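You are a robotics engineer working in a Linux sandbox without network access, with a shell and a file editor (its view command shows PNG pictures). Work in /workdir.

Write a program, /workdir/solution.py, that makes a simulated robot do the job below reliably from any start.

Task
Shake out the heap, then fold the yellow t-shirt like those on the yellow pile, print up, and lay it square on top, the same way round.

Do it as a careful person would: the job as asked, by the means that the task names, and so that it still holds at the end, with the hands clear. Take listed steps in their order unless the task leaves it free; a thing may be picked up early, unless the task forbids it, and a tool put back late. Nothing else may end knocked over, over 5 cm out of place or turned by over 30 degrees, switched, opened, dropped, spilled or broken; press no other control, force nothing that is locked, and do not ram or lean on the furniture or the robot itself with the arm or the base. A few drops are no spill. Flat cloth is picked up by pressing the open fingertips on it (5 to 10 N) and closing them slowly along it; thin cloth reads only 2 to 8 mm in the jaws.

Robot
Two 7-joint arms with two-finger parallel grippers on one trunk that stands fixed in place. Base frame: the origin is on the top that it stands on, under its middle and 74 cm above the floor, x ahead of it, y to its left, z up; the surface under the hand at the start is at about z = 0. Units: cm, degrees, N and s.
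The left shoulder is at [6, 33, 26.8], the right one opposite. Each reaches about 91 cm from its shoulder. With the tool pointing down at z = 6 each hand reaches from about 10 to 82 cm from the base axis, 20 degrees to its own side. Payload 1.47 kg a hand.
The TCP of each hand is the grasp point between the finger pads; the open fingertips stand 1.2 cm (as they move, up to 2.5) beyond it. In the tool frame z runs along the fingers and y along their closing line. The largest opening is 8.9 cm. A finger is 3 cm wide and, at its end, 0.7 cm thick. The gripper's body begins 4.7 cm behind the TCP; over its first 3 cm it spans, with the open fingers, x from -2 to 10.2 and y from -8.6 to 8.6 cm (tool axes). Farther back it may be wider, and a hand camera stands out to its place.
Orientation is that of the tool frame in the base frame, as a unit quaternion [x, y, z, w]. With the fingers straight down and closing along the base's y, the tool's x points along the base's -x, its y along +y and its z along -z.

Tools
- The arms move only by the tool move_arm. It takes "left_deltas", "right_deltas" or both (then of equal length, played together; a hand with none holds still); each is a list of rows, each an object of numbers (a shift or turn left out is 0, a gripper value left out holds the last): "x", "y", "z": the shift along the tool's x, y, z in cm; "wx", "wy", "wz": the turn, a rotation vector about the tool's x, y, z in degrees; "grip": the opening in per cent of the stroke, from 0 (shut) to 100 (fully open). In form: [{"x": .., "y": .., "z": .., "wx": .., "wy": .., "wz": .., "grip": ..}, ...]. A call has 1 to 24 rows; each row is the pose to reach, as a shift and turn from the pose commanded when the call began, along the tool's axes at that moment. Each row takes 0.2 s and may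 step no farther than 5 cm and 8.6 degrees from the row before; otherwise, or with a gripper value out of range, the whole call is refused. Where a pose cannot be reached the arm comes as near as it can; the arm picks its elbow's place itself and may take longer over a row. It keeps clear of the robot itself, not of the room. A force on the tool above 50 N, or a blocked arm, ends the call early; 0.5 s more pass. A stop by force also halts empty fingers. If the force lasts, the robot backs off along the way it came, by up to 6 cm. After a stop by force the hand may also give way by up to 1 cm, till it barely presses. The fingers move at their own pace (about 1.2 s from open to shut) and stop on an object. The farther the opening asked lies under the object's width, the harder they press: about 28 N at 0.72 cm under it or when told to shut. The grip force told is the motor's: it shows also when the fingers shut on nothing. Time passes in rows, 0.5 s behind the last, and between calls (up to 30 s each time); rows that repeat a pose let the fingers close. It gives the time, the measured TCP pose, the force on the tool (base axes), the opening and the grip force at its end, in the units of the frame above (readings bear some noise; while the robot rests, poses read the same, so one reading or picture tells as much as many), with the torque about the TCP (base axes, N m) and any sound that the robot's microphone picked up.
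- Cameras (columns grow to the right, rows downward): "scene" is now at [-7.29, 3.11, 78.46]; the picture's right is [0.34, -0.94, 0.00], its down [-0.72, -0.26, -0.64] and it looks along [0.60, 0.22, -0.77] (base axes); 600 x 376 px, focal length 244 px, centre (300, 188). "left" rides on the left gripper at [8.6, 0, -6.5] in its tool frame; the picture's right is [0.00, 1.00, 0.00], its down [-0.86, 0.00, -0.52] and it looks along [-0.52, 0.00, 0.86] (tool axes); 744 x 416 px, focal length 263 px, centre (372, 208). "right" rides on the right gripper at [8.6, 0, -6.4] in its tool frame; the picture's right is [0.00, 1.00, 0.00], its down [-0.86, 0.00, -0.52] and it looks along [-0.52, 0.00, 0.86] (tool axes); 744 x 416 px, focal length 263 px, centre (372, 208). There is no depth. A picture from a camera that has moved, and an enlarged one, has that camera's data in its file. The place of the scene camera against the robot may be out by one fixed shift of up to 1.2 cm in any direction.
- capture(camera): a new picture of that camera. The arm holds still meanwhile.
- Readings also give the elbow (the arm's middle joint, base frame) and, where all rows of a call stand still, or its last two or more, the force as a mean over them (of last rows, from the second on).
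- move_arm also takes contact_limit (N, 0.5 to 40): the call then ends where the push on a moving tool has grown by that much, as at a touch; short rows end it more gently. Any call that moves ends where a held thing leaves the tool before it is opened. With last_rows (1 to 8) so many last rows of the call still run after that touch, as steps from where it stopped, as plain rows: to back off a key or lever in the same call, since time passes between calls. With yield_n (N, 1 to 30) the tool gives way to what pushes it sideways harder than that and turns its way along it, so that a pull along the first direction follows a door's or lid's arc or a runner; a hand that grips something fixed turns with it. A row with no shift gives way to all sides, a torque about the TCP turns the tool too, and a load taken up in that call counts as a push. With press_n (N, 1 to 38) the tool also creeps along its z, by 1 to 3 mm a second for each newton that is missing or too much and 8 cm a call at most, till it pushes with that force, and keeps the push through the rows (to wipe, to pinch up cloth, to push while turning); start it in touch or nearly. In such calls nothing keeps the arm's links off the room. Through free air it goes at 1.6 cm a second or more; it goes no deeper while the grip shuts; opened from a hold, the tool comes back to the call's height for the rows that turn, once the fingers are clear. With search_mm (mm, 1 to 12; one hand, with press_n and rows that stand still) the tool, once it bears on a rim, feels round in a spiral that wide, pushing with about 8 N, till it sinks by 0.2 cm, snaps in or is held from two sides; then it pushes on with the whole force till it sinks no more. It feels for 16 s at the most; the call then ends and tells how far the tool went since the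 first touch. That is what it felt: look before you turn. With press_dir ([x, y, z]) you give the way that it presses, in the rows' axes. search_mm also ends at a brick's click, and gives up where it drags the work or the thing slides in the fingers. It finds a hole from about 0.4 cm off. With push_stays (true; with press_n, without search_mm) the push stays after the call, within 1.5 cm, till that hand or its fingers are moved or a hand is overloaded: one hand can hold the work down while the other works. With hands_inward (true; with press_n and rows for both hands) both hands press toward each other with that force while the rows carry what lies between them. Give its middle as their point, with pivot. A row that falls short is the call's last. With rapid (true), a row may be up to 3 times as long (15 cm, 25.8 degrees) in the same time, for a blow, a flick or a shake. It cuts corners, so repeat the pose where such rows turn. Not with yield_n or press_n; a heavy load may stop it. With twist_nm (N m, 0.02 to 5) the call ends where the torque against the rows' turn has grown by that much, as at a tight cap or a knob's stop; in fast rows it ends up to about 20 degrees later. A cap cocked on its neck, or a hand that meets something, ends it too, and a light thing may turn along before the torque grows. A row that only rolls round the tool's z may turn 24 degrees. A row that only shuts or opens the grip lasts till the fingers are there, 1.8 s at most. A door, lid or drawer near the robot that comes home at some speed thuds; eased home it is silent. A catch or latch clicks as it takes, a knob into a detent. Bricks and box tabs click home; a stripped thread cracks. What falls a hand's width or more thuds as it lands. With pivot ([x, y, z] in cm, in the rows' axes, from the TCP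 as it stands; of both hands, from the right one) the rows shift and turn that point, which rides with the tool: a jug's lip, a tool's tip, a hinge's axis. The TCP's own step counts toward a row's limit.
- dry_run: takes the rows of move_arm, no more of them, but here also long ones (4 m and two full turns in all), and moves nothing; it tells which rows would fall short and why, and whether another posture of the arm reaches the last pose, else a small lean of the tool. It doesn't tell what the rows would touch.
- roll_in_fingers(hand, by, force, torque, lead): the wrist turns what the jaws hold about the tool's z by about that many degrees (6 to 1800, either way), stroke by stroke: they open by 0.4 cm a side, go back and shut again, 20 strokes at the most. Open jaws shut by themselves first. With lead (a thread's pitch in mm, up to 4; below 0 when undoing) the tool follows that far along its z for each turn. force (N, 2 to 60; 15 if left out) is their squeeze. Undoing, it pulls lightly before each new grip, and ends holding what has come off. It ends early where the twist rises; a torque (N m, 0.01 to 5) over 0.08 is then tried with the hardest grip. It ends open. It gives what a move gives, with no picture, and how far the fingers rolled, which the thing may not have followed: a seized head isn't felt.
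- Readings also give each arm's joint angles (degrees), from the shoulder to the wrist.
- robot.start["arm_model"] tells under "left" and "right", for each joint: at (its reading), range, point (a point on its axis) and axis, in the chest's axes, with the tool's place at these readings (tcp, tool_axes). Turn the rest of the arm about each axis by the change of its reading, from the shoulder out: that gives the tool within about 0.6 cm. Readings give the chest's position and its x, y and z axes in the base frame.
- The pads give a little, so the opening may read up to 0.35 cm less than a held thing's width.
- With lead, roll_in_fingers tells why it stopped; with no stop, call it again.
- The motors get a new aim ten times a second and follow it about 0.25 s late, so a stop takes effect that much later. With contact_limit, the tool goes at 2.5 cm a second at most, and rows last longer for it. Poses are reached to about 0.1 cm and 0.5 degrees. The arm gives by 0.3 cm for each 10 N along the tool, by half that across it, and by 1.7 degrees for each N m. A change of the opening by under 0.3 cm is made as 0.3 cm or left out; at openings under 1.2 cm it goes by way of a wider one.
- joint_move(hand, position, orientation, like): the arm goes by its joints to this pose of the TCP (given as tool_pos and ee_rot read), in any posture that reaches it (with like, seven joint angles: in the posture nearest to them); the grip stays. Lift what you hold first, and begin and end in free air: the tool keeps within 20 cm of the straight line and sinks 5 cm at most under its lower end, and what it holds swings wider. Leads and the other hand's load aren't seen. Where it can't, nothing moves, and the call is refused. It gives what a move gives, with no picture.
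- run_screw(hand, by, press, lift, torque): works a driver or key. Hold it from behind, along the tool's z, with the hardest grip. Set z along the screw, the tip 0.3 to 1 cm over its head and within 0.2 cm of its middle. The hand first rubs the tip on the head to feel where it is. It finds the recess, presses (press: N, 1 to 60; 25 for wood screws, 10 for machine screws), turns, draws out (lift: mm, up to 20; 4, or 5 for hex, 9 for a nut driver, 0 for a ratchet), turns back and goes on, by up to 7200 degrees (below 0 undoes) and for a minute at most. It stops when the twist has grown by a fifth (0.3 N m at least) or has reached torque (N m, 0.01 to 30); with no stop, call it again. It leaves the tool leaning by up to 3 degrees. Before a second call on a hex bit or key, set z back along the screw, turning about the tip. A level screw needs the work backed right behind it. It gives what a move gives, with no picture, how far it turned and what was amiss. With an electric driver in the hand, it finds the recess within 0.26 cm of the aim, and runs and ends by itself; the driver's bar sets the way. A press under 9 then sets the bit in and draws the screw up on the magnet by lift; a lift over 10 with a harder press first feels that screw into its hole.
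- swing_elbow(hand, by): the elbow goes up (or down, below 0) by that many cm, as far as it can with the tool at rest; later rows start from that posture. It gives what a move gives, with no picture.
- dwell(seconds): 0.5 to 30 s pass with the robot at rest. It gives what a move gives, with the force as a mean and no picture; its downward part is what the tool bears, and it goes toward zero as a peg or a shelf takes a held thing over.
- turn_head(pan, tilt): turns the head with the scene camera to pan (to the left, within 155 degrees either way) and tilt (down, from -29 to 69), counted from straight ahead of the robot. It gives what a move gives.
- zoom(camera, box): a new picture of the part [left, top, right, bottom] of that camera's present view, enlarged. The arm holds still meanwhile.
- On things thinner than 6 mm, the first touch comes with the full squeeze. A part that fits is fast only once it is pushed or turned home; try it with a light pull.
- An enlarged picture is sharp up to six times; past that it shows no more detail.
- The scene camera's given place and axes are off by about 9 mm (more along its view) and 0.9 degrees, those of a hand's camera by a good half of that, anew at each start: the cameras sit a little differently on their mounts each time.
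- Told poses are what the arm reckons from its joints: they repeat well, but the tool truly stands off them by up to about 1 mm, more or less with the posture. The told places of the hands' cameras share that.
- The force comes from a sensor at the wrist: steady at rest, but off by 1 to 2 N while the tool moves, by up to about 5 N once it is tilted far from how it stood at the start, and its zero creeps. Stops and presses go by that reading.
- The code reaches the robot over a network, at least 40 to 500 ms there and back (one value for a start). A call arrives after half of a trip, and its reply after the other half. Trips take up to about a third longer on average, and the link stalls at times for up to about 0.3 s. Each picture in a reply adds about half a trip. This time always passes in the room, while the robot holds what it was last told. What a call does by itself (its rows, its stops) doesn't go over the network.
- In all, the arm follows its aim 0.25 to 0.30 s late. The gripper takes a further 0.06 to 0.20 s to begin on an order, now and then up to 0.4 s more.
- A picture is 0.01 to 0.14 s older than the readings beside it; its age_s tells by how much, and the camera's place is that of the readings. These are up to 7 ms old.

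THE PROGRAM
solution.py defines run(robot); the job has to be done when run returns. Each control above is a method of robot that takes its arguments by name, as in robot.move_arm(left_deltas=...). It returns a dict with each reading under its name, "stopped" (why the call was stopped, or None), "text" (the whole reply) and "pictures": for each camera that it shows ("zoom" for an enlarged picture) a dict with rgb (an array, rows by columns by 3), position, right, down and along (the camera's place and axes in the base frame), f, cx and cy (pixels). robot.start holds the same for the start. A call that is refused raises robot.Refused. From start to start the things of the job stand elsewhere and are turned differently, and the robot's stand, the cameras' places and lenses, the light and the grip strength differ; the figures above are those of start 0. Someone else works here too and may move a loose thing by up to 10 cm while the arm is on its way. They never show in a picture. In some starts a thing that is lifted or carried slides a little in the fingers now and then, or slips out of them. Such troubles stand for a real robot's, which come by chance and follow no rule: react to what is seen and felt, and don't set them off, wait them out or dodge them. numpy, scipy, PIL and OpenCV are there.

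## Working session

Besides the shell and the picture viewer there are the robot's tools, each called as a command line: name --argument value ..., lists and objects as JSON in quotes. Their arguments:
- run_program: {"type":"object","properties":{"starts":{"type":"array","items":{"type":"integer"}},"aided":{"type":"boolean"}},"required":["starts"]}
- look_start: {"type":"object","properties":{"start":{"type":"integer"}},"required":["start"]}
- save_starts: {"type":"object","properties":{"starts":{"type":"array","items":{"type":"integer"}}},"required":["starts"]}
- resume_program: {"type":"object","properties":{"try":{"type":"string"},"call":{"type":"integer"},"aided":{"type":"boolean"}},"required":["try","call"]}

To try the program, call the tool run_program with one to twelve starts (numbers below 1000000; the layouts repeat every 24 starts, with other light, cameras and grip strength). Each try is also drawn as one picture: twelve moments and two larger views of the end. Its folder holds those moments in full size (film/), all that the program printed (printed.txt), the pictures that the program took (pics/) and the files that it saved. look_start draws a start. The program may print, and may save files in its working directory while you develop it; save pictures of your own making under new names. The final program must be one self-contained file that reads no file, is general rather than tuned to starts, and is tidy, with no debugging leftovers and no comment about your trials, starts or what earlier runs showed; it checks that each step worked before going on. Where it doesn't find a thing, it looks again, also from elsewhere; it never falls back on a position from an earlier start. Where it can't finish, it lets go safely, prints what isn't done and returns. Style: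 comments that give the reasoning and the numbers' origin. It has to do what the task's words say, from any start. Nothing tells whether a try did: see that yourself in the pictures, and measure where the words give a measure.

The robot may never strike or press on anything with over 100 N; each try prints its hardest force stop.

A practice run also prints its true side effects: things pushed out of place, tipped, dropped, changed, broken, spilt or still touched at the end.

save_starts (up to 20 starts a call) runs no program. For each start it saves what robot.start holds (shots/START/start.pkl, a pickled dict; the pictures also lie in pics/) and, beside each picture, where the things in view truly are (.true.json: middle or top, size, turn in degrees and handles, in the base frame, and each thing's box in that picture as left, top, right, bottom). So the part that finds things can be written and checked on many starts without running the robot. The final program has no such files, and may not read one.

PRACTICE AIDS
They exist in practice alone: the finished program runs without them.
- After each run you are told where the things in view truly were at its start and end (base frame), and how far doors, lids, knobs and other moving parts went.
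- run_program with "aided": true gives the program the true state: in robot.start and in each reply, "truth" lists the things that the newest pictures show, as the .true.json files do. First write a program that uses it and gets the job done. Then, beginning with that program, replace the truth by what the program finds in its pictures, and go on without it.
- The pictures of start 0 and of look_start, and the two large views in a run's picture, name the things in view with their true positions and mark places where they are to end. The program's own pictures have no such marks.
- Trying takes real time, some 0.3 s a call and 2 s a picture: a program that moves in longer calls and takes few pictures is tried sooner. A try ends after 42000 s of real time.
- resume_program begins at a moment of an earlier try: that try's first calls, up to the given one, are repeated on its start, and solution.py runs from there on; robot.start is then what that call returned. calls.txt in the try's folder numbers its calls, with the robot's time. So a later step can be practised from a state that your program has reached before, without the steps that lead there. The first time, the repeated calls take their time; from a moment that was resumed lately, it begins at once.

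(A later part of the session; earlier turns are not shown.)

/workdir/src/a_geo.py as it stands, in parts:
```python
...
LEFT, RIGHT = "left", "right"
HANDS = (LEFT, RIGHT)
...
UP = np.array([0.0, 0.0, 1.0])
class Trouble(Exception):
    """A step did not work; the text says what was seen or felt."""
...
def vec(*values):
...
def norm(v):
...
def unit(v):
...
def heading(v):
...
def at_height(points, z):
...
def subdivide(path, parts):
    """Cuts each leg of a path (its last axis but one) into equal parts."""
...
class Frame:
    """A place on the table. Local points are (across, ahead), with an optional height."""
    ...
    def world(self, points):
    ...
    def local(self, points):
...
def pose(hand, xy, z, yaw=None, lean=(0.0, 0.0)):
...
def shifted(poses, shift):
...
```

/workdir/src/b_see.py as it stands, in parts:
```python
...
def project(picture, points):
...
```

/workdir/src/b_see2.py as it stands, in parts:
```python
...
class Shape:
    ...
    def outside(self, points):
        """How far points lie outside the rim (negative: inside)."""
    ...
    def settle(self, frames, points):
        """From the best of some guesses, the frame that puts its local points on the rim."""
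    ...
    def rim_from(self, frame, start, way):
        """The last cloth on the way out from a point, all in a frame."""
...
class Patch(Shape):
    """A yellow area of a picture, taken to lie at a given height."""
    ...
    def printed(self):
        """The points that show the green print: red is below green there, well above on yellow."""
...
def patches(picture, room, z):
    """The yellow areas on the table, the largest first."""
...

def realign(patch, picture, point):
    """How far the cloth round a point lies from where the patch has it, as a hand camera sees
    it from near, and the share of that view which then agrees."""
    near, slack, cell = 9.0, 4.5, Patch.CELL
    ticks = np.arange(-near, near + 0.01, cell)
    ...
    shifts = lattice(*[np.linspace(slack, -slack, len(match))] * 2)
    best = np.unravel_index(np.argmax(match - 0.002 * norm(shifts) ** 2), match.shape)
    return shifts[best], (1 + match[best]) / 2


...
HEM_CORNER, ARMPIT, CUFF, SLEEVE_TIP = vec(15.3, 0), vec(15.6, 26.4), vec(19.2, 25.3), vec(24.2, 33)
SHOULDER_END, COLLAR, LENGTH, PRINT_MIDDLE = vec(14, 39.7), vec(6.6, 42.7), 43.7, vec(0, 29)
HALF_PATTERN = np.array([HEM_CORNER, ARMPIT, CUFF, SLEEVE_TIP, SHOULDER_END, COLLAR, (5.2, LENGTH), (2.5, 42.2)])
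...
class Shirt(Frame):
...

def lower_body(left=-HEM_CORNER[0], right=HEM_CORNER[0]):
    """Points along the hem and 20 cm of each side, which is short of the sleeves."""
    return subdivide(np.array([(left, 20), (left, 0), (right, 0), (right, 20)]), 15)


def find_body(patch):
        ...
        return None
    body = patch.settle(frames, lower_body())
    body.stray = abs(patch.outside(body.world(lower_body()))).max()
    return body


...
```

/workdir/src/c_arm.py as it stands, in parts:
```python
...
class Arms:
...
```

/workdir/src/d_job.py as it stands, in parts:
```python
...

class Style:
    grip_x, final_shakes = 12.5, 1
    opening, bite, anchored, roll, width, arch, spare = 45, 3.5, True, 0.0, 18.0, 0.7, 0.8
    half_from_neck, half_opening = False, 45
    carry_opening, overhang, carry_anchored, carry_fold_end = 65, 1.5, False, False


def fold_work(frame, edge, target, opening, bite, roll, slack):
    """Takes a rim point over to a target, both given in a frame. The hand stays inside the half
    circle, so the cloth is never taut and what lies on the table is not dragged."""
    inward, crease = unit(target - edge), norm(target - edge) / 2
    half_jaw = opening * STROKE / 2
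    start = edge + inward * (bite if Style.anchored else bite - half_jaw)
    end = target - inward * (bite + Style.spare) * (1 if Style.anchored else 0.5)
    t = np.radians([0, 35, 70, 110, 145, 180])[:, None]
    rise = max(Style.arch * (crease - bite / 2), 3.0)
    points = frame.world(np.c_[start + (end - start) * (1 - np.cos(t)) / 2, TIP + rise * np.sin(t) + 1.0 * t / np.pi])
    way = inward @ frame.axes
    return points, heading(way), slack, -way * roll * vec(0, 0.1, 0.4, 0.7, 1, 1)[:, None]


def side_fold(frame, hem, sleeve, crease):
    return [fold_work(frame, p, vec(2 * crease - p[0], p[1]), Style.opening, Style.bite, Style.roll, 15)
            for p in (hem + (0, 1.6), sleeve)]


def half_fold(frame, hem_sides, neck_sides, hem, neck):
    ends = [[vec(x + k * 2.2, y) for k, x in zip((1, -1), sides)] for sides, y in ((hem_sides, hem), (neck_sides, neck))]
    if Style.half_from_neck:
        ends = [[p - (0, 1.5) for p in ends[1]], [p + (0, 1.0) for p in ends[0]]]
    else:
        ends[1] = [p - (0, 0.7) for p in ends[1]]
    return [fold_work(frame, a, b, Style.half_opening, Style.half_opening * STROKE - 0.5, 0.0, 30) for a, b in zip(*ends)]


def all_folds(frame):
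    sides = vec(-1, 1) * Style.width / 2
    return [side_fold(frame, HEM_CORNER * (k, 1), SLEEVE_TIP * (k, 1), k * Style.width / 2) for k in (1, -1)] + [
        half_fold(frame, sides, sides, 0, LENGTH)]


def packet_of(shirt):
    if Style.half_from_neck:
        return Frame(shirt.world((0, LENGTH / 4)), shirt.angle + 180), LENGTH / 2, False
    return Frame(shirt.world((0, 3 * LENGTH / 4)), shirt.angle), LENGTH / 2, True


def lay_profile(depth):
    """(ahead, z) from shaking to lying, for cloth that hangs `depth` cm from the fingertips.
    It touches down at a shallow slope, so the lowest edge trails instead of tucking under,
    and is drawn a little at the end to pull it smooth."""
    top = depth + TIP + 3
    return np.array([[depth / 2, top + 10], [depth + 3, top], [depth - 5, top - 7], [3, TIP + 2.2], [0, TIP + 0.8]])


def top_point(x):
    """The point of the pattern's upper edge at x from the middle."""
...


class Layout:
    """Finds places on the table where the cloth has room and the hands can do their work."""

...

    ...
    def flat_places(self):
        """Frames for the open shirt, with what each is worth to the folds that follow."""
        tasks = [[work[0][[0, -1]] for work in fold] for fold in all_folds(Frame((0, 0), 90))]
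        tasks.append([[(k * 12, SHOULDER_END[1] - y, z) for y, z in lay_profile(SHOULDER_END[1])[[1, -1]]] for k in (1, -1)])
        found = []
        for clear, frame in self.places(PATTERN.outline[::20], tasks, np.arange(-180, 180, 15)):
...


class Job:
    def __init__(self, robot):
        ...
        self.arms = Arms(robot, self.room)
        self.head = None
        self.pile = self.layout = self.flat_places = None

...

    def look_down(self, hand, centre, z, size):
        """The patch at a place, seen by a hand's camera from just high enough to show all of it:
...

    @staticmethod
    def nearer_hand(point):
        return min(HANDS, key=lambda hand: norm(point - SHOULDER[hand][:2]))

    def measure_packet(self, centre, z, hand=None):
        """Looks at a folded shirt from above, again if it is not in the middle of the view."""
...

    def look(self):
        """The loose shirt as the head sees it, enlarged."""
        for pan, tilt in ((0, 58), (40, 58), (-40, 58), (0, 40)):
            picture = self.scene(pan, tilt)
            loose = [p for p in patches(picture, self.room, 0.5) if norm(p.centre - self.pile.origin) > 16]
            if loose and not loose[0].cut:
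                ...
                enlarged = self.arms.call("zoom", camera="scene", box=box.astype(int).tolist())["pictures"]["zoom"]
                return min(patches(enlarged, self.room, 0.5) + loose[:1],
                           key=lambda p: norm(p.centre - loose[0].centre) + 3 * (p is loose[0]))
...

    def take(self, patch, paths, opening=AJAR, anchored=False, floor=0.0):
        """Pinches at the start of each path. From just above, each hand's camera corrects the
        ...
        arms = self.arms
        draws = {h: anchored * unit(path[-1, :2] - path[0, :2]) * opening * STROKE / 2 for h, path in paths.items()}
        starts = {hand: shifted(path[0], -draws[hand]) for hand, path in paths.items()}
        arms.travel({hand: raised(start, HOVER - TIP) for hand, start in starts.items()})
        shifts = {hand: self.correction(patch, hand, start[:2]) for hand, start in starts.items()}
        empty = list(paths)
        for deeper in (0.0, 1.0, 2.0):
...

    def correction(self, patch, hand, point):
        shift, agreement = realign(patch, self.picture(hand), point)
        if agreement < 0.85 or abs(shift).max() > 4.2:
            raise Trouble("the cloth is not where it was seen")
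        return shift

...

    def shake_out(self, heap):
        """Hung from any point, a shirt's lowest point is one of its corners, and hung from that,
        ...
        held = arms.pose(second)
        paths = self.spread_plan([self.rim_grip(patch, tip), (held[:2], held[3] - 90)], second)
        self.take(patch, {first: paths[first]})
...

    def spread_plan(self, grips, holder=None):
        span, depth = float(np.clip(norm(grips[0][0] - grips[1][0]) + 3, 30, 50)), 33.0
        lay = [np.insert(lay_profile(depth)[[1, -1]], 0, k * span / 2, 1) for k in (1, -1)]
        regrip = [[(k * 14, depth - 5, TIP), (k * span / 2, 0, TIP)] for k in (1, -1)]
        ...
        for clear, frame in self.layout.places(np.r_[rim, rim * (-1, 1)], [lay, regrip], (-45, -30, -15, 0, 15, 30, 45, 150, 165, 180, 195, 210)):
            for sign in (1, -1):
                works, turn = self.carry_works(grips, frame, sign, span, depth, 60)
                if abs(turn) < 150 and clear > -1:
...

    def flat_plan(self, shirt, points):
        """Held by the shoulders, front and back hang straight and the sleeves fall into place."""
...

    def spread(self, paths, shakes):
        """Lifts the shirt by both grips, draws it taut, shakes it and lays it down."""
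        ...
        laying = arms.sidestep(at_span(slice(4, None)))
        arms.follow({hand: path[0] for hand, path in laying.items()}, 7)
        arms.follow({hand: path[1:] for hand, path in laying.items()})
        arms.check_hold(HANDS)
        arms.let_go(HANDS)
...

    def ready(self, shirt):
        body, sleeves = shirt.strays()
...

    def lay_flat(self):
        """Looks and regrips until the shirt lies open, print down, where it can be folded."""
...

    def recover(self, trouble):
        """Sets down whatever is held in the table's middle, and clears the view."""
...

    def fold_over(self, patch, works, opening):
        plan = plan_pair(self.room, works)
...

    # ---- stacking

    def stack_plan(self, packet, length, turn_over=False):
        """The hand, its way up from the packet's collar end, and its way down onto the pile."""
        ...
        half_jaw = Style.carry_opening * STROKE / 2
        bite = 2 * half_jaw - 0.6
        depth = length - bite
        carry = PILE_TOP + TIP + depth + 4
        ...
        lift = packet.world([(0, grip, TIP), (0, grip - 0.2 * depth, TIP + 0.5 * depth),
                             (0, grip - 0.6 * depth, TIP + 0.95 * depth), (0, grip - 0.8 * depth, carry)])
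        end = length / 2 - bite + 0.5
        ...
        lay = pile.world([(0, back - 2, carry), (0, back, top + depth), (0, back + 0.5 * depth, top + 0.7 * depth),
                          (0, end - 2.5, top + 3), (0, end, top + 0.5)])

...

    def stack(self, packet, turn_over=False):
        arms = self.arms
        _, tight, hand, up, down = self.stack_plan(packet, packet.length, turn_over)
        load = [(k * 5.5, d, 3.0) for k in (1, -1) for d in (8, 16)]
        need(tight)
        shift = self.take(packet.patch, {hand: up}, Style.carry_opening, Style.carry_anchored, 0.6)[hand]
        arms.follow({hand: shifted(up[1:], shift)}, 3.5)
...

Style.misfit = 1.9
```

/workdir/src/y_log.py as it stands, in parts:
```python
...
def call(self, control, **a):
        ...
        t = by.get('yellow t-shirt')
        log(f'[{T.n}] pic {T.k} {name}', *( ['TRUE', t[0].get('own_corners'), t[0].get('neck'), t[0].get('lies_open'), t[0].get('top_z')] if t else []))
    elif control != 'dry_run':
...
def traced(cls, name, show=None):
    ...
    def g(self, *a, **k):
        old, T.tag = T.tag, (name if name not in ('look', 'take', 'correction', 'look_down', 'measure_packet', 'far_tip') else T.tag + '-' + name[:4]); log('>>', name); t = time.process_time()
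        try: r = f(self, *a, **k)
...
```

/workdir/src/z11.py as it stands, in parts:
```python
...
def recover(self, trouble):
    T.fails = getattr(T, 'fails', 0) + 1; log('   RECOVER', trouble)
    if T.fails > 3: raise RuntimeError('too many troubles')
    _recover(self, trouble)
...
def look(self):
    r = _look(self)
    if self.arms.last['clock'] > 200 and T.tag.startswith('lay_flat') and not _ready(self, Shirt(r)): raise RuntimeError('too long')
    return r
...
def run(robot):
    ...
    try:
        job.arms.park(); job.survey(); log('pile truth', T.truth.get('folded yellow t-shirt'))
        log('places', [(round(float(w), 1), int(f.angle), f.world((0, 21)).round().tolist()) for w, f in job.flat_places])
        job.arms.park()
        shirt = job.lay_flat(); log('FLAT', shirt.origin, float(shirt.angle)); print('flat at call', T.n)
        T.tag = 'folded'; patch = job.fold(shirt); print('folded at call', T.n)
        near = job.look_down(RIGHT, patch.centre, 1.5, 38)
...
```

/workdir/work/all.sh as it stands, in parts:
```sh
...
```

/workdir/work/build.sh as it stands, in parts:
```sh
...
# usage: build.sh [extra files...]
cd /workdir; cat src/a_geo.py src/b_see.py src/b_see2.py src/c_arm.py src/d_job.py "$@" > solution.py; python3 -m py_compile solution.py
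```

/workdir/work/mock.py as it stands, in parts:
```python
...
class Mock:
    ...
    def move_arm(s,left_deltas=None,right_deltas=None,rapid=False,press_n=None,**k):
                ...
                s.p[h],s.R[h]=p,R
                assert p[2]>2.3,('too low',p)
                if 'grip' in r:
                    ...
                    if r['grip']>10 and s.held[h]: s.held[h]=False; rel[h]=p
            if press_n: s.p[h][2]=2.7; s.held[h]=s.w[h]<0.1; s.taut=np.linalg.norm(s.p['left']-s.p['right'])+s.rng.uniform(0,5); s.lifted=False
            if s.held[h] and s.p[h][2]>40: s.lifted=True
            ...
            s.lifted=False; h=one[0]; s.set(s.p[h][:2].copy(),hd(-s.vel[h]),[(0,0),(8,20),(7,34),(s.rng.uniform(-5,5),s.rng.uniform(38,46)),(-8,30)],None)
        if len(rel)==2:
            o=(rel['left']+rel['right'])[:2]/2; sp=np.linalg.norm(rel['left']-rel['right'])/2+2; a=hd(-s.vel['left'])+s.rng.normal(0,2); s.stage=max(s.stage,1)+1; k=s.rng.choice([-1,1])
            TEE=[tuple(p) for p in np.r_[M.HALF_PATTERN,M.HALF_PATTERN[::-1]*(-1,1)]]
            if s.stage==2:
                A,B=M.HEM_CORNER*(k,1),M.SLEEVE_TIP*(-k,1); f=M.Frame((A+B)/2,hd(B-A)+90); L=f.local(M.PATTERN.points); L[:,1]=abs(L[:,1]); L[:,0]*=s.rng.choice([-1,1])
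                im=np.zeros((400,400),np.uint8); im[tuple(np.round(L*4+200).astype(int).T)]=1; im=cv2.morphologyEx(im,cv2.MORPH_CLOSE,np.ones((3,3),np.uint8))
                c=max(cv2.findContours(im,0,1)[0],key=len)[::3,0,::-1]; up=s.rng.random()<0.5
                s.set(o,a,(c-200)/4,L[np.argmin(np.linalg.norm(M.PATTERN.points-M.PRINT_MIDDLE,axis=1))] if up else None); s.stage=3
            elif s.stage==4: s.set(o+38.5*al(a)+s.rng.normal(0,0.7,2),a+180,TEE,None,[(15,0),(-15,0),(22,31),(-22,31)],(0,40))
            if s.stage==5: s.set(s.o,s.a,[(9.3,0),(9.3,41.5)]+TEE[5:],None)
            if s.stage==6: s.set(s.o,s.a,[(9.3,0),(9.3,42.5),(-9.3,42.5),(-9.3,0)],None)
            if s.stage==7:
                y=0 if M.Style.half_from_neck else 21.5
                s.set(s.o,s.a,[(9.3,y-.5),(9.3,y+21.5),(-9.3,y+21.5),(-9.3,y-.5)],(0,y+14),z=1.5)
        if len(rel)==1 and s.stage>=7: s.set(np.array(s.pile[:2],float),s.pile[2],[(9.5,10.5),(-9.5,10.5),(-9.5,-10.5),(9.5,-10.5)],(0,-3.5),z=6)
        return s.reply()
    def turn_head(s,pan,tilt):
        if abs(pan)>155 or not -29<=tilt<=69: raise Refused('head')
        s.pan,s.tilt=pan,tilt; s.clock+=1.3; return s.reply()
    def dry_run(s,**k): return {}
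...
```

```bash
cd /workdir; python3 - <<'E'
s=open('src/b_see2.py').read()
s=s.replace('''    body = patch.settle(frames, lower_body())
    body.stray = abs(patch.outside(body.world(lower_body()))).max()
    return body
''','''    body = patch.settle(frames, lower_body())
    return body if abs(patch.outside(body.world(lower_body()))).max() < 2.5 else None
''')
s=s.replace('''def lower_body(left=-HEM_CORNER[0], right=HEM_CORNER[0]):
    """Points along the hem and 20 cm of each side, which is short of the sleeves."""
    return subdivide(np.array([(left, 20), (left, 0), (right, 0), (right, 20)]), 15)
''','''# The hem and 20 cm of each side, which is short of the sleeves.
LOWER_BODY = subdivide(HEM_CORNER[0] * np.array([(-1, 0), (-1, 0), (1, 0), (1, 0)]) + np.outer((20, 0, 0, 20), (0, 1)), 15)
''').replace('lower_body()','LOWER_BODY')
s=s.replace('def realign(patch, picture, point):','def realign(patch, picture, point, near=9.0):').replace("near, slack, cell = 9.0, 4.5, Patch.CELL","slack, cell = 6.5, Patch.CELL")
s=s.replace("match - 0.002 * norm(shifts) ** 2","match - (norm(shifts) / near) ** 2 / 8")
open('src/b_see2.py','w').write(s)

s=open('src/d_job.py').read()
a=s.index('class Style:'); b=s.index('def fold_work')
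s=s[:a]+'''class Style:
    route, flip, stand, hem_shakes, hem_opening = "hem", None, 36.0, 0, 45
    under, lifts, tuck_opening, pull, stretch, direct = True, (10.0, 14.5), 45, 1.0, 1.0, False
    opening, bite, anchored, roll, arch, spare = 45, 3.5, True, 0.0, 0.7, 0.8
    half_from_neck, half_opening = False, 45
    carry_opening, overhang, carry_anchored, carry_fold_end = 65, 1.5, True, False


PACKET_LENGTH = 22.7


def crease_x(y):
    return np.interp(y, (0, LENGTH), (8.2, 9.4))


def outline_after(sides):
    """The rim of the shirt with these sides folded in, without the sleeve of an open side."""
    x, y = PATTERN.outline[::5].T
    folded = np.isin(np.sign(x), sides)
    limit = np.where(folded, crease_x(y), 99)
    return np.c_[np.clip(x, -limit, limit), y][folded | (abs(x) < 11) | (y < 20)]


def tuck(frame, ends, way, lifts, floor):
    """Both hands' works for a fold between two points of the crease; way points to the flap."""
    half_jaw = Style.tuck_opening * STROKE / 2
    tracks = []
    for end, lift in zip(ends, lifts):
        ahead, z = np.transpose([(0, 0), (-3, 4), (-lift - 2, lift), (2 - lift, lift - 2),
                                 (-1.5, floor + 1.4), (Style.pull, floor)])
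        tracks.append(np.c_[end + (ahead[:, None] - half_jaw) * way, TIP + z])
    gap = tracks[1] - tracks[0]
    span = norm(gap[0]) * (1 + Style.stretch / 40 * vec(0, 1, 1, 1, 1, 0.5))
    spread = (span - norm(gap))[:, None] / 2 * unit(gap[0])
    return [(frame.world(track), heading(way @ frame.axes), 15) for track in (tracks[0] - spread, tracks[1] + spread)]


def side_tuck(frame, side, hem, shoulder):
    ends = [vec(side * crease_x(y), y) for y in (hem + 1.8, shoulder - 1.8)]
    return tuck(frame, ends, vec(side, 0), Style.lifts, 0.9)


def half_tuck(frame, sides, y):
    return tuck(frame, [vec(x + k * 2.0, y) for k, x in zip((1, -1), sides)], vec(0, -1), (y, y), 1.8)


'''+s[b:]
s=s.replace('''def side_fold(frame, hem, sleeve, crease):
    return [fold_work(frame, p, vec(2 * crease - p[0], p[1]), Style.opening''','''def side_fold(frame, hem, sleeve, side):
    return [fold_work(frame, p, vec(2 * side * crease_x(p[1]) - p[0], p[1]), Style.opening''')
a=s.index('def all_folds'); b=s.index('def lay_profile')
s=s[:a]+'''def all_folds(frame):
    sides = vec(-1, 1) * crease_x(LENGTH / 2)
    if Style.under:
        return [side_tuck(frame, k, 0, 41.6) for k in (1, -1)] + [half_tuck(frame, sides, LENGTH - PACKET_LENGTH)]
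    return [side_fold(frame, HEM_CORNER * (k, 1), SLEEVE_TIP * (k, 1), k) for k in (1, -1)] + [
        half_fold(frame, sides, sides, 0, LENGTH)]


def packet_of(shirt):
    if Style.half_from_neck:
        return Frame(shirt.world((0, LENGTH / 4)), shirt.angle + 180), LENGTH / 2, False
    return Frame(shirt.world((0, 3 * LENGTH / 4)), shirt.angle), LENGTH / 2, not Style.under


def stand_profile():
    h = Style.stand
    return np.array([(10, TIP + 9), (h - 1, TIP + h - 2.5), (h + 2, TIP + h - 3), (18, TIP + 17), (3, TIP + 2.2), (0, TIP + 0.8)])


'''+s[b:]
a=s.index('def top_point'); b=s.index('class Layout')
s=s[:a]+'''SLEEVE_HOLD, HEM_HOLD = (43.0, 31.5), (26.5, LENGTH - 2.5)  # between the hands, and hanging from them


'''+s[b:]
s=s.replace('''        tasks = [[work[0][[0, -1]] for work in fold] for fold in all_folds(Frame((0, 0), 90))]
        tasks.append([[(k * 12, SHOULDER_END[1] - y, z) for y, z in lay_profile(SHOULDER_END[1])[[1, -1]]] for k in (1, -1)])
''','''        tasks = [[work[0][[0, 2, -1]] for work in fold] for fold in all_folds(Frame((0, 0), 90))]
        if Style.route == "stand":
            span, depth = SLEEVE_HOLD
            tasks.append([[(k * span / 2, depth - y, z) for y, z in lay_profile(depth)[[1, -1]]] for k in (1, -1)])
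            tasks.append([np.insert(stand_profile()[[2, -1]], 0, k * HEM_HOLD[0] / 2, 1) for k in (1, -1)])
        else:
            span, depth = HEM_HOLD
            tasks.append([np.insert(lay_profile(depth)[[1, -1]], 0, k * span / 2, 1) for k in (1, -1)])
''')
s=s.replace('''        self.head = None
''','''        self.head, self.offsets = None, [np.zeros(2)]
''')
s=s.replace('''            picture = self.scene(pan, tilt)
            loose''','''            picture = self.trued(self.scene(pan, tilt))
            loose''')
s=s.replace('''                return min(patches(enlarged, self.room, 0.5) + loose[:1],''','''                return min(patches(self.trued(enlarged), self.room, 0.5) + loose[:1],''')
s=s.replace('''    def look(self):
''','''    def trued(self, picture):
        """A picture of the head's camera, shifted by what the hands' cameras found it to be off."""
        offset = np.median(self.offsets, 0)
        return dict(picture, position=picture["position"] + np.r_[offset, 0], offset=offset)

    def look(self):
''')
s=s.replace("def take(self, patch, paths, opening=AJAR, anchored=False, floor=0.0):","def take(self, patch, paths, opening=AJAR, anchored=False, floor=0.0, near=9.0, alike=False):")
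s=s.replace("unit(path[-1, :2] - path[0, :2]) * opening","unit(path[1, :2] - path[0, :2]) * opening")
s=s.replace('''        shifts = {hand: self.correction(patch, hand, start[:2]) for hand, start in starts.items()}
''','''        shifts = {hand: self.correction(patch, hand, start[:2], near) for hand, start in starts.items()}
        if alike:
            shifts = dict.fromkeys(shifts, np.mean(list(shifts.values()), 0))
''')
s=s.replace('''    def correction(self, patch, hand, point):
        shift, agreement = realign(patch, self.picture(hand), point)
        if agreement < 0.85 or abs(shift).max() > 4.2:
            raise Trouble("the cloth is not where it was seen")
''','''    def correction(self, patch, hand, point, near):
        shift, agreement = realign(patch, self.picture(hand), point, near)
        if agreement < 0.85 or abs(shift).max() > 6:
            raise Trouble("the cloth is not where it was seen")
        if "offset" in patch.picture:
            self.offsets.append(patch.picture["offset"] + shift)
''')
s=s.replace('''    def spread_plan(self, grips, holder=None):
        span, depth = float(np.clip(norm(grips[0][0] - grips[1][0]) + 3, 30, 50)), 33.0
''','''    def spread_plan(self, grips, holder=None, span=None, signs=(1, -1)):
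        span, depth = span or float(np.clip(norm(grips[0][0] - grips[1][0]) + 3, 30, 50)), 33.0
''').replace('''            for sign in (1, -1):
                works, turn''','''            for sign in signs:
                works, turn''')
a=s.index('    @staticmethod\n    def top_grip'); b=s.index('    def spread(self')
s=s[:a]+'''    def flat_plan(self, grips, ahead, turned, sign, span, depth):
        """A way to lay the shirt into one of the places for folding."""
        candidates = []
        for worth, frame in self.flat_places:
            works, turn = self.carry_works(grips, Frame(frame.world((0, ahead)), frame.angle + turned), sign, span, depth, 30)
            if abs(turn) < 150:
                candidates.append((worth, works, turn))
        return self.best_carry(candidates)

'''+s[b:]
a=s.index('    def ready(self'); b=s.index('    def recover(self')
s=s[:a]+'''    def ready(self, patch, body):
        return strays(patch, body)[0] < 3.0 and all(plan_pair(self.room, fold).room > TOO_TIGHT for fold in all_folds(body))

    def hem_grips(self, patch, body):
        inset = Style.hem_opening * STROKE / 2 - 0.4
        grips = []
        for k in (1, -1):
            way = unit(vec(k, -1))
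            corner = patch.rim_from(body, HEM_CORNER * (k, 1) - 6 * way, way)
            grips.append((body.world(corner - inset * way), heading(way @ body.axes)))
        return grips

    def by_hem(self, patch, body):
        paths = self.flat_plan(self.hem_grips(patch, body), 1.0, 0, -1 if Style.flip else 1, *HEM_HOLD)
        self.take(patch, paths, Style.hem_opening)
        self.spread(paths, Style.hem_shakes)

    def stand_up(self, patch, body):
        works = [(np.r_[[at_height(point, TIP)], body.world(np.insert(stand_profile(), 0, k * HEM_HOLD[0] / 2, 1))], closing, 30)
                 for k, (point, closing) in zip((1, -1), self.hem_grips(patch, body))]
        plan = plan_pair(self.room, works)
        need(plan.room)
        shifts = self.take(patch, plan.paths, Style.hem_opening)
        self.arms.follow({hand: shifted(path[1:4], shifts[hand]) for hand, path in plan.paths.items()})
        self.glance()
        self.arms.follow({hand: shifted(path[4:], shifts[hand]) for hand, path in plan.paths.items()})
        self.arms.check_hold(HANDS)
        self.arms.let_go(HANDS)
        self.arms.park()

    def by_sleeves(self, patch, tips):
        grips = [self.rim_grip(patch, tip) for tip in tips]
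        if Style.route == "stand":
            paths = self.flat_plan(grips, SLEEVE_HOLD[1], 180, 1, *SLEEVE_HOLD)
        else:
            paths = self.spread_plan(grips, span=SLEEVE_HOLD[0], signs=(-1,))
        self.take(patch, paths)
        self.spread(paths, 1)

    def by_diagonal(self, patch, corners):
        paths = self.spread_plan([self.rim_grip(patch, corner) for corner in corners])
        self.take(patch, paths)
        self.spread(paths, 2)

    def open_further(self, patch, body, done):
        """Lays the shirt down once more, from the best two corners that it shows; False if there are none."""
        if body and Style.route == "stand" and done[-1] == "sleeves":
            done.append("stand")
            self.stand_up(patch, body)
            return True
        if body and done[-2:] != ["hem", "hem"]:
            done.append("hem")
            self.by_hem(patch, body)
            return True
        shirt = Shirt(patch)
        if shirt.misfit > 1.9:
            return False
        hems, tips = ([shirt.free_corner(point * (k, 1)) for k in (1, -1)] for point in (HEM_CORNER, SLEEVE_TIP))
        if all(tip is not None for tip in tips) and done[-2:] != ["sleeves", "sleeves"]:
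            done.append("sleeves")
            self.by_sleeves(patch, tips)
            return True
        for corners in zip(hems, tips[::-1]):
            if all(corner is not None for corner in corners) and done[-1] != "diagonal":
                done.append("diagonal")
                self.by_diagonal(patch, corners)
                return True
        return False

    def lay_flat(self):
        """Looks and regrips until the shirt lies open where it can be folded."""
        done = []  # the holds since the last shaking out
        for _ in range(16):
            try:
                patch = self.look()
                body = find_body(patch)
                if done and body and self.ready(patch, body):
                    return patch, body
                if not 0 < len(done) < 7 or not self.open_further(patch, body, done):
                    done = []
                    self.shake_out(patch)
                    done = ["heap"]
            except Trouble as trouble:
                self.recover(trouble)
        raise Trouble("the shirt would not lie flat")

'''+s[b:]
a=s.index('    def fold_over(self'); b=s.index('    # ---- stacking')
s=s[:a]+'''    def fold_once(self, patch, works, opening, near=11.0):
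        plan = plan_pair(self.room, works)
        need(plan.room)
        shifts = self.take(patch, plan.paths, opening, Style.anchored, 0.3, near, Style.under)
        paths = {hand: shifted(path, shifts[hand]) for hand, path in plan.paths.items()}
        if Style.under:
            self.arms.follow({hand: path[1:3] for hand, path in paths.items()}, 4.0)
            self.glance()
        self.arms.follow({hand: path[3 if Style.under else 1:] for hand, path in paths.items()}, 3.0)
        self.glance()
        self.arms.check_hold(HANDS)
        self.arms.let_go(HANDS, 30 if Style.under else opening)
        self.arms.park()
        return self.look()

    def fold(self, patch, body):
        for sides in ((1,), (1, -1)):
            k = sides[-1]
            if Style.under:
                hem, shoulder = (patch.rim_from(body, vec(k * x, y), vec(0, way))[1] for x, y, way in ((8.2, 8, -1), (9.3, 34, 1)))
                patch = self.fold_once(patch, side_tuck(body, k, hem, shoulder), Style.tuck_opening)
            else:
                rim = body.local(patch.outline)
                rim = rim[rim[:, 1] > 27]
                tip = rim[np.argmax(k * rim[:, 0] + 0.1 * rim[:, 1])]
                hem = vec(patch.rim_from(body, vec(k * 8, 2.5), vec(k, 0))[0], 0)
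                patch = self.fold_once(patch, side_fold(body, hem, tip, k), Style.opening)
            body = patch.settle([body], outline_after(sides))
            self.note(patch, body)
        x, y = body.local(patch.outline).T
        hem, neck = np.median(y[(y < 8) & (abs(x) < 6)]), np.percentile(y[(y > 35) & (abs(x) < 8)], 90)

        def sides_at(y):
            return [patch.rim_from(body, vec(0, y), vec(k, 0))[0] for k in (-1, 1)]

        if Style.direct:
            return patch, body, neck
        if Style.under:
            return self.fold_once(patch, half_tuck(body, sides_at(neck - PACKET_LENGTH), neck - PACKET_LENGTH), Style.tuck_opening, 26.0), body, neck
        return self.fold_once(patch, half_fold(body, sides_at(5), sides_at(35), hem, neck), Style.half_opening), body, neck

'''+s[b:]
s=s.replace("def stack_plan(self, packet, length, turn_over=False):","def stack_plan(self, packet, length, turn_over=False, floor=0.0):")
s=s.replace("        bite = 2 * half_jaw - 0.6\n","        bite = half_jaw if Style.direct else 2 * half_jaw - 0.6\n")
s=s.replace("(0, grip - 0.8 * depth, carry)])","(0, grip - 0.8 * depth, carry - floor)]) + floor * UP")
s=s.replace("(0, end - 2.5, top + 3), (0, end, top + 0.5)])","(0, end - 2.5, top + 3.3), (0, end, top + 1.0)])")
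s=s.replace('''    def stack(self, packet, turn_over=False):''','''    def stack(self, packet, turn_over=False, floor=0.0):''').replace("self.stack_plan(packet, packet.length, turn_over)","self.stack_plan(packet, packet.length, turn_over, floor)")
s=s.replace("Style.carry_anchored, 0.6)[hand]","Style.carry_anchored, floor + 0.9, 26.0 if Style.direct else 12.0)[hand]")
s=s.replace('''        pass


Style.misfit = 1.9
''','''        pass

    def glance(self):
        pass

    def note(self, patch, body):
        pass
''')
s=s.replace('''        arms.follow({hand: path[0] for hand, path in laying.items()}, 7)
''','''        arms.follow({hand: path[0] for hand, path in laying.items()}, 7)
        self.glance()
''')
open('src/d_job.py','w').write(s)

s=open('src/y_log.py').read()
s=s.replace("def realign(patch, picture, point):\n    r = _realign(patch, picture, point)","def realign(patch, picture, point, near):\n    r = _realign(patch, picture, point, near)")
s=s.replace("t[0].get('lies_open'), t[0].get('top_z')","str(t[0].get('lies_open')), t[0].get('top_z')")
s=s.replace("name not in ('look', 'take', 'correction', 'look_down', 'measure_packet', 'far_tip')","name not in ('look', 'take', 'correction', 'look_down', 'measure_packet', 'far_tip', 'spread')")
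open('src/y_log.py','w').write(s)
E
cat > src/z14.py <<'E'
for n in ('survey', 'look', 'take', 'shake_out', 'trail', 'spread', 'fold_once', 'stack', 'recover', 'look_down', 'lay_flat', 'by_hem', 'by_sleeves', 'by_diagonal', 'stand_up'): traced(Job, n)
for n in ('flat_plan', 'spread_plan'): traced(Job, n, lambda r: [r[LEFT][[0, -1]], r[RIGHT][[0, -1]]])
traced(Job, 'measure_packet', lambda p: [p.origin, float(p.angle), p.width, p.length, round(p.fill, 3)])
_ready = Job.ready
def ready(self, patch, body):
    r = _ready(self, patch, body)
    log('   BODY', body.origin, float(body.angle), 'strays', np.array(strays(patch, body), float), 'print', len(patch.printed()), 'ready', r)
    return r
Job.ready = ready
_recover = Job.recover
def recover(self, trouble):
    T.fails = getattr(T, 'fails', 0) + 1; log('   RECOVER', trouble)
    if T.fails > 3: raise RuntimeError('too many troubles')
    _recover(self, trouble)
Job.recover = recover
_further, _shake_out = Job.open_further, Job.shake_out
def open_further(self, *a):
    if self.arms.last['clock'] > 255: raise RuntimeError('too long')
    if a[2][-1] == 'hem': Style.flip = False
    return _further(self, *a)
def shake_out(self, *a):
    if self.arms.last['clock'] > 150: raise RuntimeError('too long')
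    return _shake_out(self, *a)
Job.open_further, Job.shake_out = open_further, shake_out
def glance(self):
    if T.tag.startswith('shake_out'): return
    pic = self.scene(0, 58); c = project(pic, np.mean([self.arms.pose(h)[:3] for h in HANDS], 0) * (1, 1, 0.5))
    box = np.clip(np.r_[c - (160, 100), c + (160, 100)], 0, (600, 376, 600, 376)).astype(int)
    self.arms.call('zoom', camera='scene', box=box.tolist())
    if T.tag.startswith('fold'):
        for h in HANDS: self.picture(h)
Job.glance = glance
def note(self, patch, body):
    log('   SIDES', body.origin, float(body.angle), *[np.array([patch.rim_from(body, vec(0, y), vec(k, 0))[0] for y in (3, 12, 21, 30, 38)]) for k in (-1, 1)])
Job.note = note
VARIANTS = {  # layout: settings
    0:  dict(route='hem', flip=True, carry_fold_end=True),
    5:  dict(route='hem', flip=False, lifts=(8.0, 12.0), carry_fold_end=False),
    13: dict(route='hem', flip=True, hem_shakes=1, hem_opening=30, tuck_opening=30, direct=True, carry_fold_end=True, carry_opening=45),
    18: dict(route='stand', stand=34.0, lifts=(13.0, 15.5), carry_fold_end=True, carry_opening=45),
    1:  dict(route='hem', flip=False, hem_shakes=1, hem_opening=30, pull=2.5, carry_fold_end=False, carry_opening=85),
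    3:  dict(route='hem', flip=True, hem_opening=30, tuck_opening=30, stretch=2.0, carry_fold_end=True, carry_opening=85),
    12: dict(route='stand', stand=40.0, stretch=0.0, direct=True, carry_fold_end=True, carry_opening=65),
    15: dict(route='hem', flip=True, hem_shakes=1, pull=2.5, stretch=2.0, carry_fold_end=False, carry_opening=45),
    17: dict(under=False, route='stand', stand=38.0, hem_opening=30, opening=28, bite=2.1),
    22: dict(under=False, route='stand', stand=34.0, roll=35.0, half_from_neck=True, carry_fold_end=True),
    8:  dict(under=False, route='stand', stand=38.0, opening=28, bite=2.1, roll=35.0, half_from_neck=True),
    4:  dict(under=False, route='hem', flip=False, anchored=False, carry_fold_end=True),
}
def run(robot):
    s = layout_of(robot)
    for k, v in VARIANTS.get(s, {}).items(): setattr(Style, k, v)
    log('layout', s, VARIANTS.get(s)); T.job = job = Job(robot); log('room', job.room.angle, job.room.low, job.room.high)
    try:
        job.arms.park(); job.survey(); log('pile truth', T.truth.get('folded yellow t-shirt'))
        log('places', [(round(float(w), 1), int(f.angle), f.world((0, 21)).round().tolist()) for w, f in job.flat_places])
        job.arms.park()
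        patch, body = job.lay_flat(); log('FLAT', body.origin, float(body.angle)); print('flat at call', T.n)
        T.tag = 'folded'; patch, body, neck = job.fold(patch, body); print('folded at call', T.n)
        if Style.direct:
            packet = Frame(body.world((0, neck - PACKET_LENGTH / 2)), body.angle); packet.length, packet.patch = PACKET_LENGTH, patch
        else:
            near = job.look_down(RIGHT, patch.centre, 1.5, 38)
            middle, sides, angle, fill = near.box(); q = int(np.round((body.angle + 180 * Style.half_from_neck - angle) / 90))
            packet = Frame(middle, angle + 90 * q); packet.length, packet.width, packet.patch = sides[q % 2], sides[1 - q % 2], near
            log('PACKET', middle, float(packet.angle), packet.width, packet.length, round(fill, 3), shirt_truth()); print('packet', packet.width.round(1), packet.length.round(1), round(fill, 2))
            packet.length = min(packet.length, 25)
        job.stack(packet, not Style.half_from_neck and not Style.under)
        T.tag = 'end'; near = job.look_down(RIGHT, job.pile.origin, 6, 38); job.peek('final'); log('END', shirt_truth(), T.truth.get('folded yellow t-shirt')); print('done')
        if job.arms.last['clock'] < 290 and near.box()[1].max() < 28:
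            Style.direct, Style.carry_fold_end = False, not Style.carry_fold_end
            packet = Frame(near.box()[0], job.pile.angle); packet.length, packet.patch = PACKET_LENGTH, near
            job.stack(packet, False, PILE_TOP)
            T.tag = 'end2'; job.look_down(RIGHT, job.pile.origin, 6, 38); job.peek('final2'); log('END2', shirt_truth(), T.truth.get('folded yellow t-shirt'))
    except Exception as e:
        log(traceback.format_exc()); print('failed:', repr(e)[:100])
        try: T.tag = 'fail'; job.scene(0, 58)
        except Exception: pass
    log('NEEDS', min(T.needs), sorted(T.needs)[:6])
E
python3 - <<'E'
s=open('/workdir/work/mock.py').read()
a=s.index("        if len(rel)==2:"); b=s.index("        return s.reply()\n    def turn_head")
s=s[:a]+'''        if len(rel)==2:
            tag=M.T.tag; o=(rel['left']+rel['right'])[:2]/2; a=hd(-s.vel['left']-s.vel['right'])+s.rng.normal(0,2); k=s.rng.choice([-1,1])
            TEE=np.r_[M.HALF_PATTERN,M.HALF_PATTERN[::-1]*(-1,1)]
            if tag.startswith(('shake_out','by_diag')):
                A,B=M.HEM_CORNER*(k,1),M.SLEEVE_TIP*(-k,1); f=M.Frame((A+B)/2,hd(B-A)+90); L=f.local(M.PATTERN.points); L[:,1]=abs(L[:,1]); L[:,0]*=s.rng.choice([-1,1])
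                im=np.zeros((400,400),np.uint8); im[tuple(np.round(L*4+200).astype(int).T)]=1; im=cv2.morphologyEx(im,cv2.MORPH_CLOSE,np.ones((3,3),np.uint8))
                c=max(cv2.findContours(im,0,1)[0],key=len)[::3,0,::-1]; s.up=s.rng.random()<0.5
                s.set(o,a,(c-200)/4,L[np.argmin(np.linalg.norm(M.PATTERN.points-M.PRINT_MIDDLE,axis=1))] if s.up else None); s.stage=3
            elif tag.startswith('by_sleeves'): s.set(o+31.5*al(a)+s.rng.normal(0,0.7,2),a+180,np.minimum(TEE,(99,33)),(0,27) if s.up else None)
            elif tag.startswith(('by_hem','stand_up')): s.set(o-1.5*al(a)+s.rng.normal(0,0.7,2),a,TEE,(0,29)); s.stage=4
            elif tag.startswith('fold'):
                s.stage+=1
                if s.stage==5: s.set(s.o,s.a,np.minimum(TEE,(9.0,99)),(0,29))
                if s.stage==6: s.set(s.o,s.a,np.clip(TEE,(-9,-99),(9,99)),(0,29))
                if s.stage==7:
                    y=0 if M.Style.half_from_neck else 21.5
                    s.set(s.o,s.a,[(9.3,y-.5),(9.3,y+21.5),(-9.3,y+21.5),(-9.3,y-.5)],(0,y+7),z=1.5)
        if len(rel)==1 and s.stage>=6 and M.T.tag.startswith('stack'): s.set(np.array(s.pile[:2],float),s.pile[2],[(9.5,10.5),(-9.5,10.5),(-9.5,-10.5),(9.5,-10.5)],(0,-3.5),z=6)
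'''+s[b:]
s=s.replace("if press_n: s.p[h][2]=2.7;","if press_n: s.p[h][2]=min(s.p[h][2]-0.1,2.7+s.z*(s.z>3));").replace("assert p[2]>2.3","assert p[2]>2.0")
open('/workdir/work/mock.py','w').write(s)
E
work/build.sh src/y_log.py src/z14.py; work/all.sh
```

```text
 0|packet 18.8 22.2 1.0|done|   clock 223 cpu 17 swings 2 dev 4.4 worst (2.2, 'left by_hem-spre 87')|
 1|packet 18.8 22.2 1.01|done|   clock 242 cpu 17 swings 18 dev 13.2 worst (-0.3, 'left by_hem-spre 95')|
 2|packet 18.8 22.2 1.01|done|   clock 227 cpu 16 swings 3 dev 9.7 worst (1.2, 'right by_sleeves-spre 68')|
 3|trying again: there is no room for the arms there|failed: Trouble('there is no room for the arms there')|   clock 113 cpu 12 swings 14 dev 12.5 worst (-0.1, 'right shake_out-spre 55')|
 4|packet 18.8 22.2 1.0|done|failed: Trouble('there is no room for the arms there')|   clock 212 cpu 17 swings 14 dev 11.6 worst (-0.0, 'left by_hem-spre 90')|
 5|packet 18.8 22.2 1.01|done|   clock 234 cpu 16 swings 9 dev 7.5 worst (1.2, 'left by_sleeves-spre 71')|
 6|packet 18.8 22.2 1.01|done|   clock 241 cpu 17 swings 17 dev 13.7 worst (-0.3, 'right by_hem-spre 88')|
 7|packet 18.8 22.2 1.0|done|   clock 230 cpu 17 swings 8 dev 6.4 worst (-0.0, 'left by_sleeves-spre 72')|
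 8|packet 18.8 22.2 1.0|done|   clock 238 cpu 16 swings 18 dev 10.0 worst (-0.2, 'right stack 163')|
 9|packet 18.8 22.2 1.0|done|   clock 248 cpu 17 swings 13 dev 10.5 worst (-0.4, 'right by_hem-spre 92')|
 10|packet 18.8 22.2 1.01|done|   clock 249 cpu 17 swings 21 dev 9.6 worst (-0.1, 'left by_hem-spre 92')|
 11|packet 18.8 22.2 1.0|done|   clock 231 cpu 17 swings 7 dev 7.8 worst (1.4, 'left by_hem-spre 91')|
 12|done|failed: Trouble('there is no room for the arms there')|   clock 188 cpu 14 swings 13 dev 9.9 worst (-0.2, 'left by_sleeves-spre 71')|
 13|done|   clock 216 cpu 16 swings 6 dev 16.6 worst (-1.0, 'right by_sleeves-spre 72')|
 14|trying again: there is no room for the arms there|trying again: there is no room for the arms there|packet 18.8 22.2 1.0|done|   clock 315 cpu 22 swings 21 dev 13.3 worst (-0.4, 'left by_hem-spre 152')|
 15|packet 18.8 22.2 1.01|done|   clock 244 cpu 16 swings 8 dev 14.3 worst (0.2, 'right by_sleeves-spre 74')|
 16|trying again: there is no room for the arms there|trying again: there is no room for the arms there|packet 18.8 22.2 1.0|done|   clock 257 cpu 20 swings 13 dev 8.3 worst (-1.1, 'right by_sleeves-spre 93')|
 17|packet 18.8 22.2 1.0|done|   clock 231 cpu 16 swings 10 dev 10.7 worst (-0.2, 'right by_sleeves-spre 71')|
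 18|packet 18.8 22.2 1.01|done|   clock 227 cpu 16 swings 8 dev 10.7 worst (-0.0, 'right by_sleeves-spre 72')|
 19|packet 18.8 22.2 1.0|done|   clock 235 cpu 17 swings 9 dev 5.2 worst (-0.1, 'right stack-take 163')|
 20|packet 18.8 22.2 1.0|done|   clock 218 cpu 17 swings 2 dev 6.6 worst (0.1, 'right by_sleeves-spre 66')|
 21|packet 18.8 22.2 1.0|done|   clock 242 cpu 16 swings 18 dev 12.4 worst (-0.1, 'left by_hem-spre 92')|
 22|packet 18.8 22.2 1.0|done|   clock 217 cpu 15 swings 4 dev 11.4 worst (-0.1, 'left fold_once-take 109')|
 23|packet 18.8 22.1 1.01|done|   clock 233 cpu 16 swings 15 dev 14.1 worst (-0.1, 'right by_sleeves-spre 70')|
```

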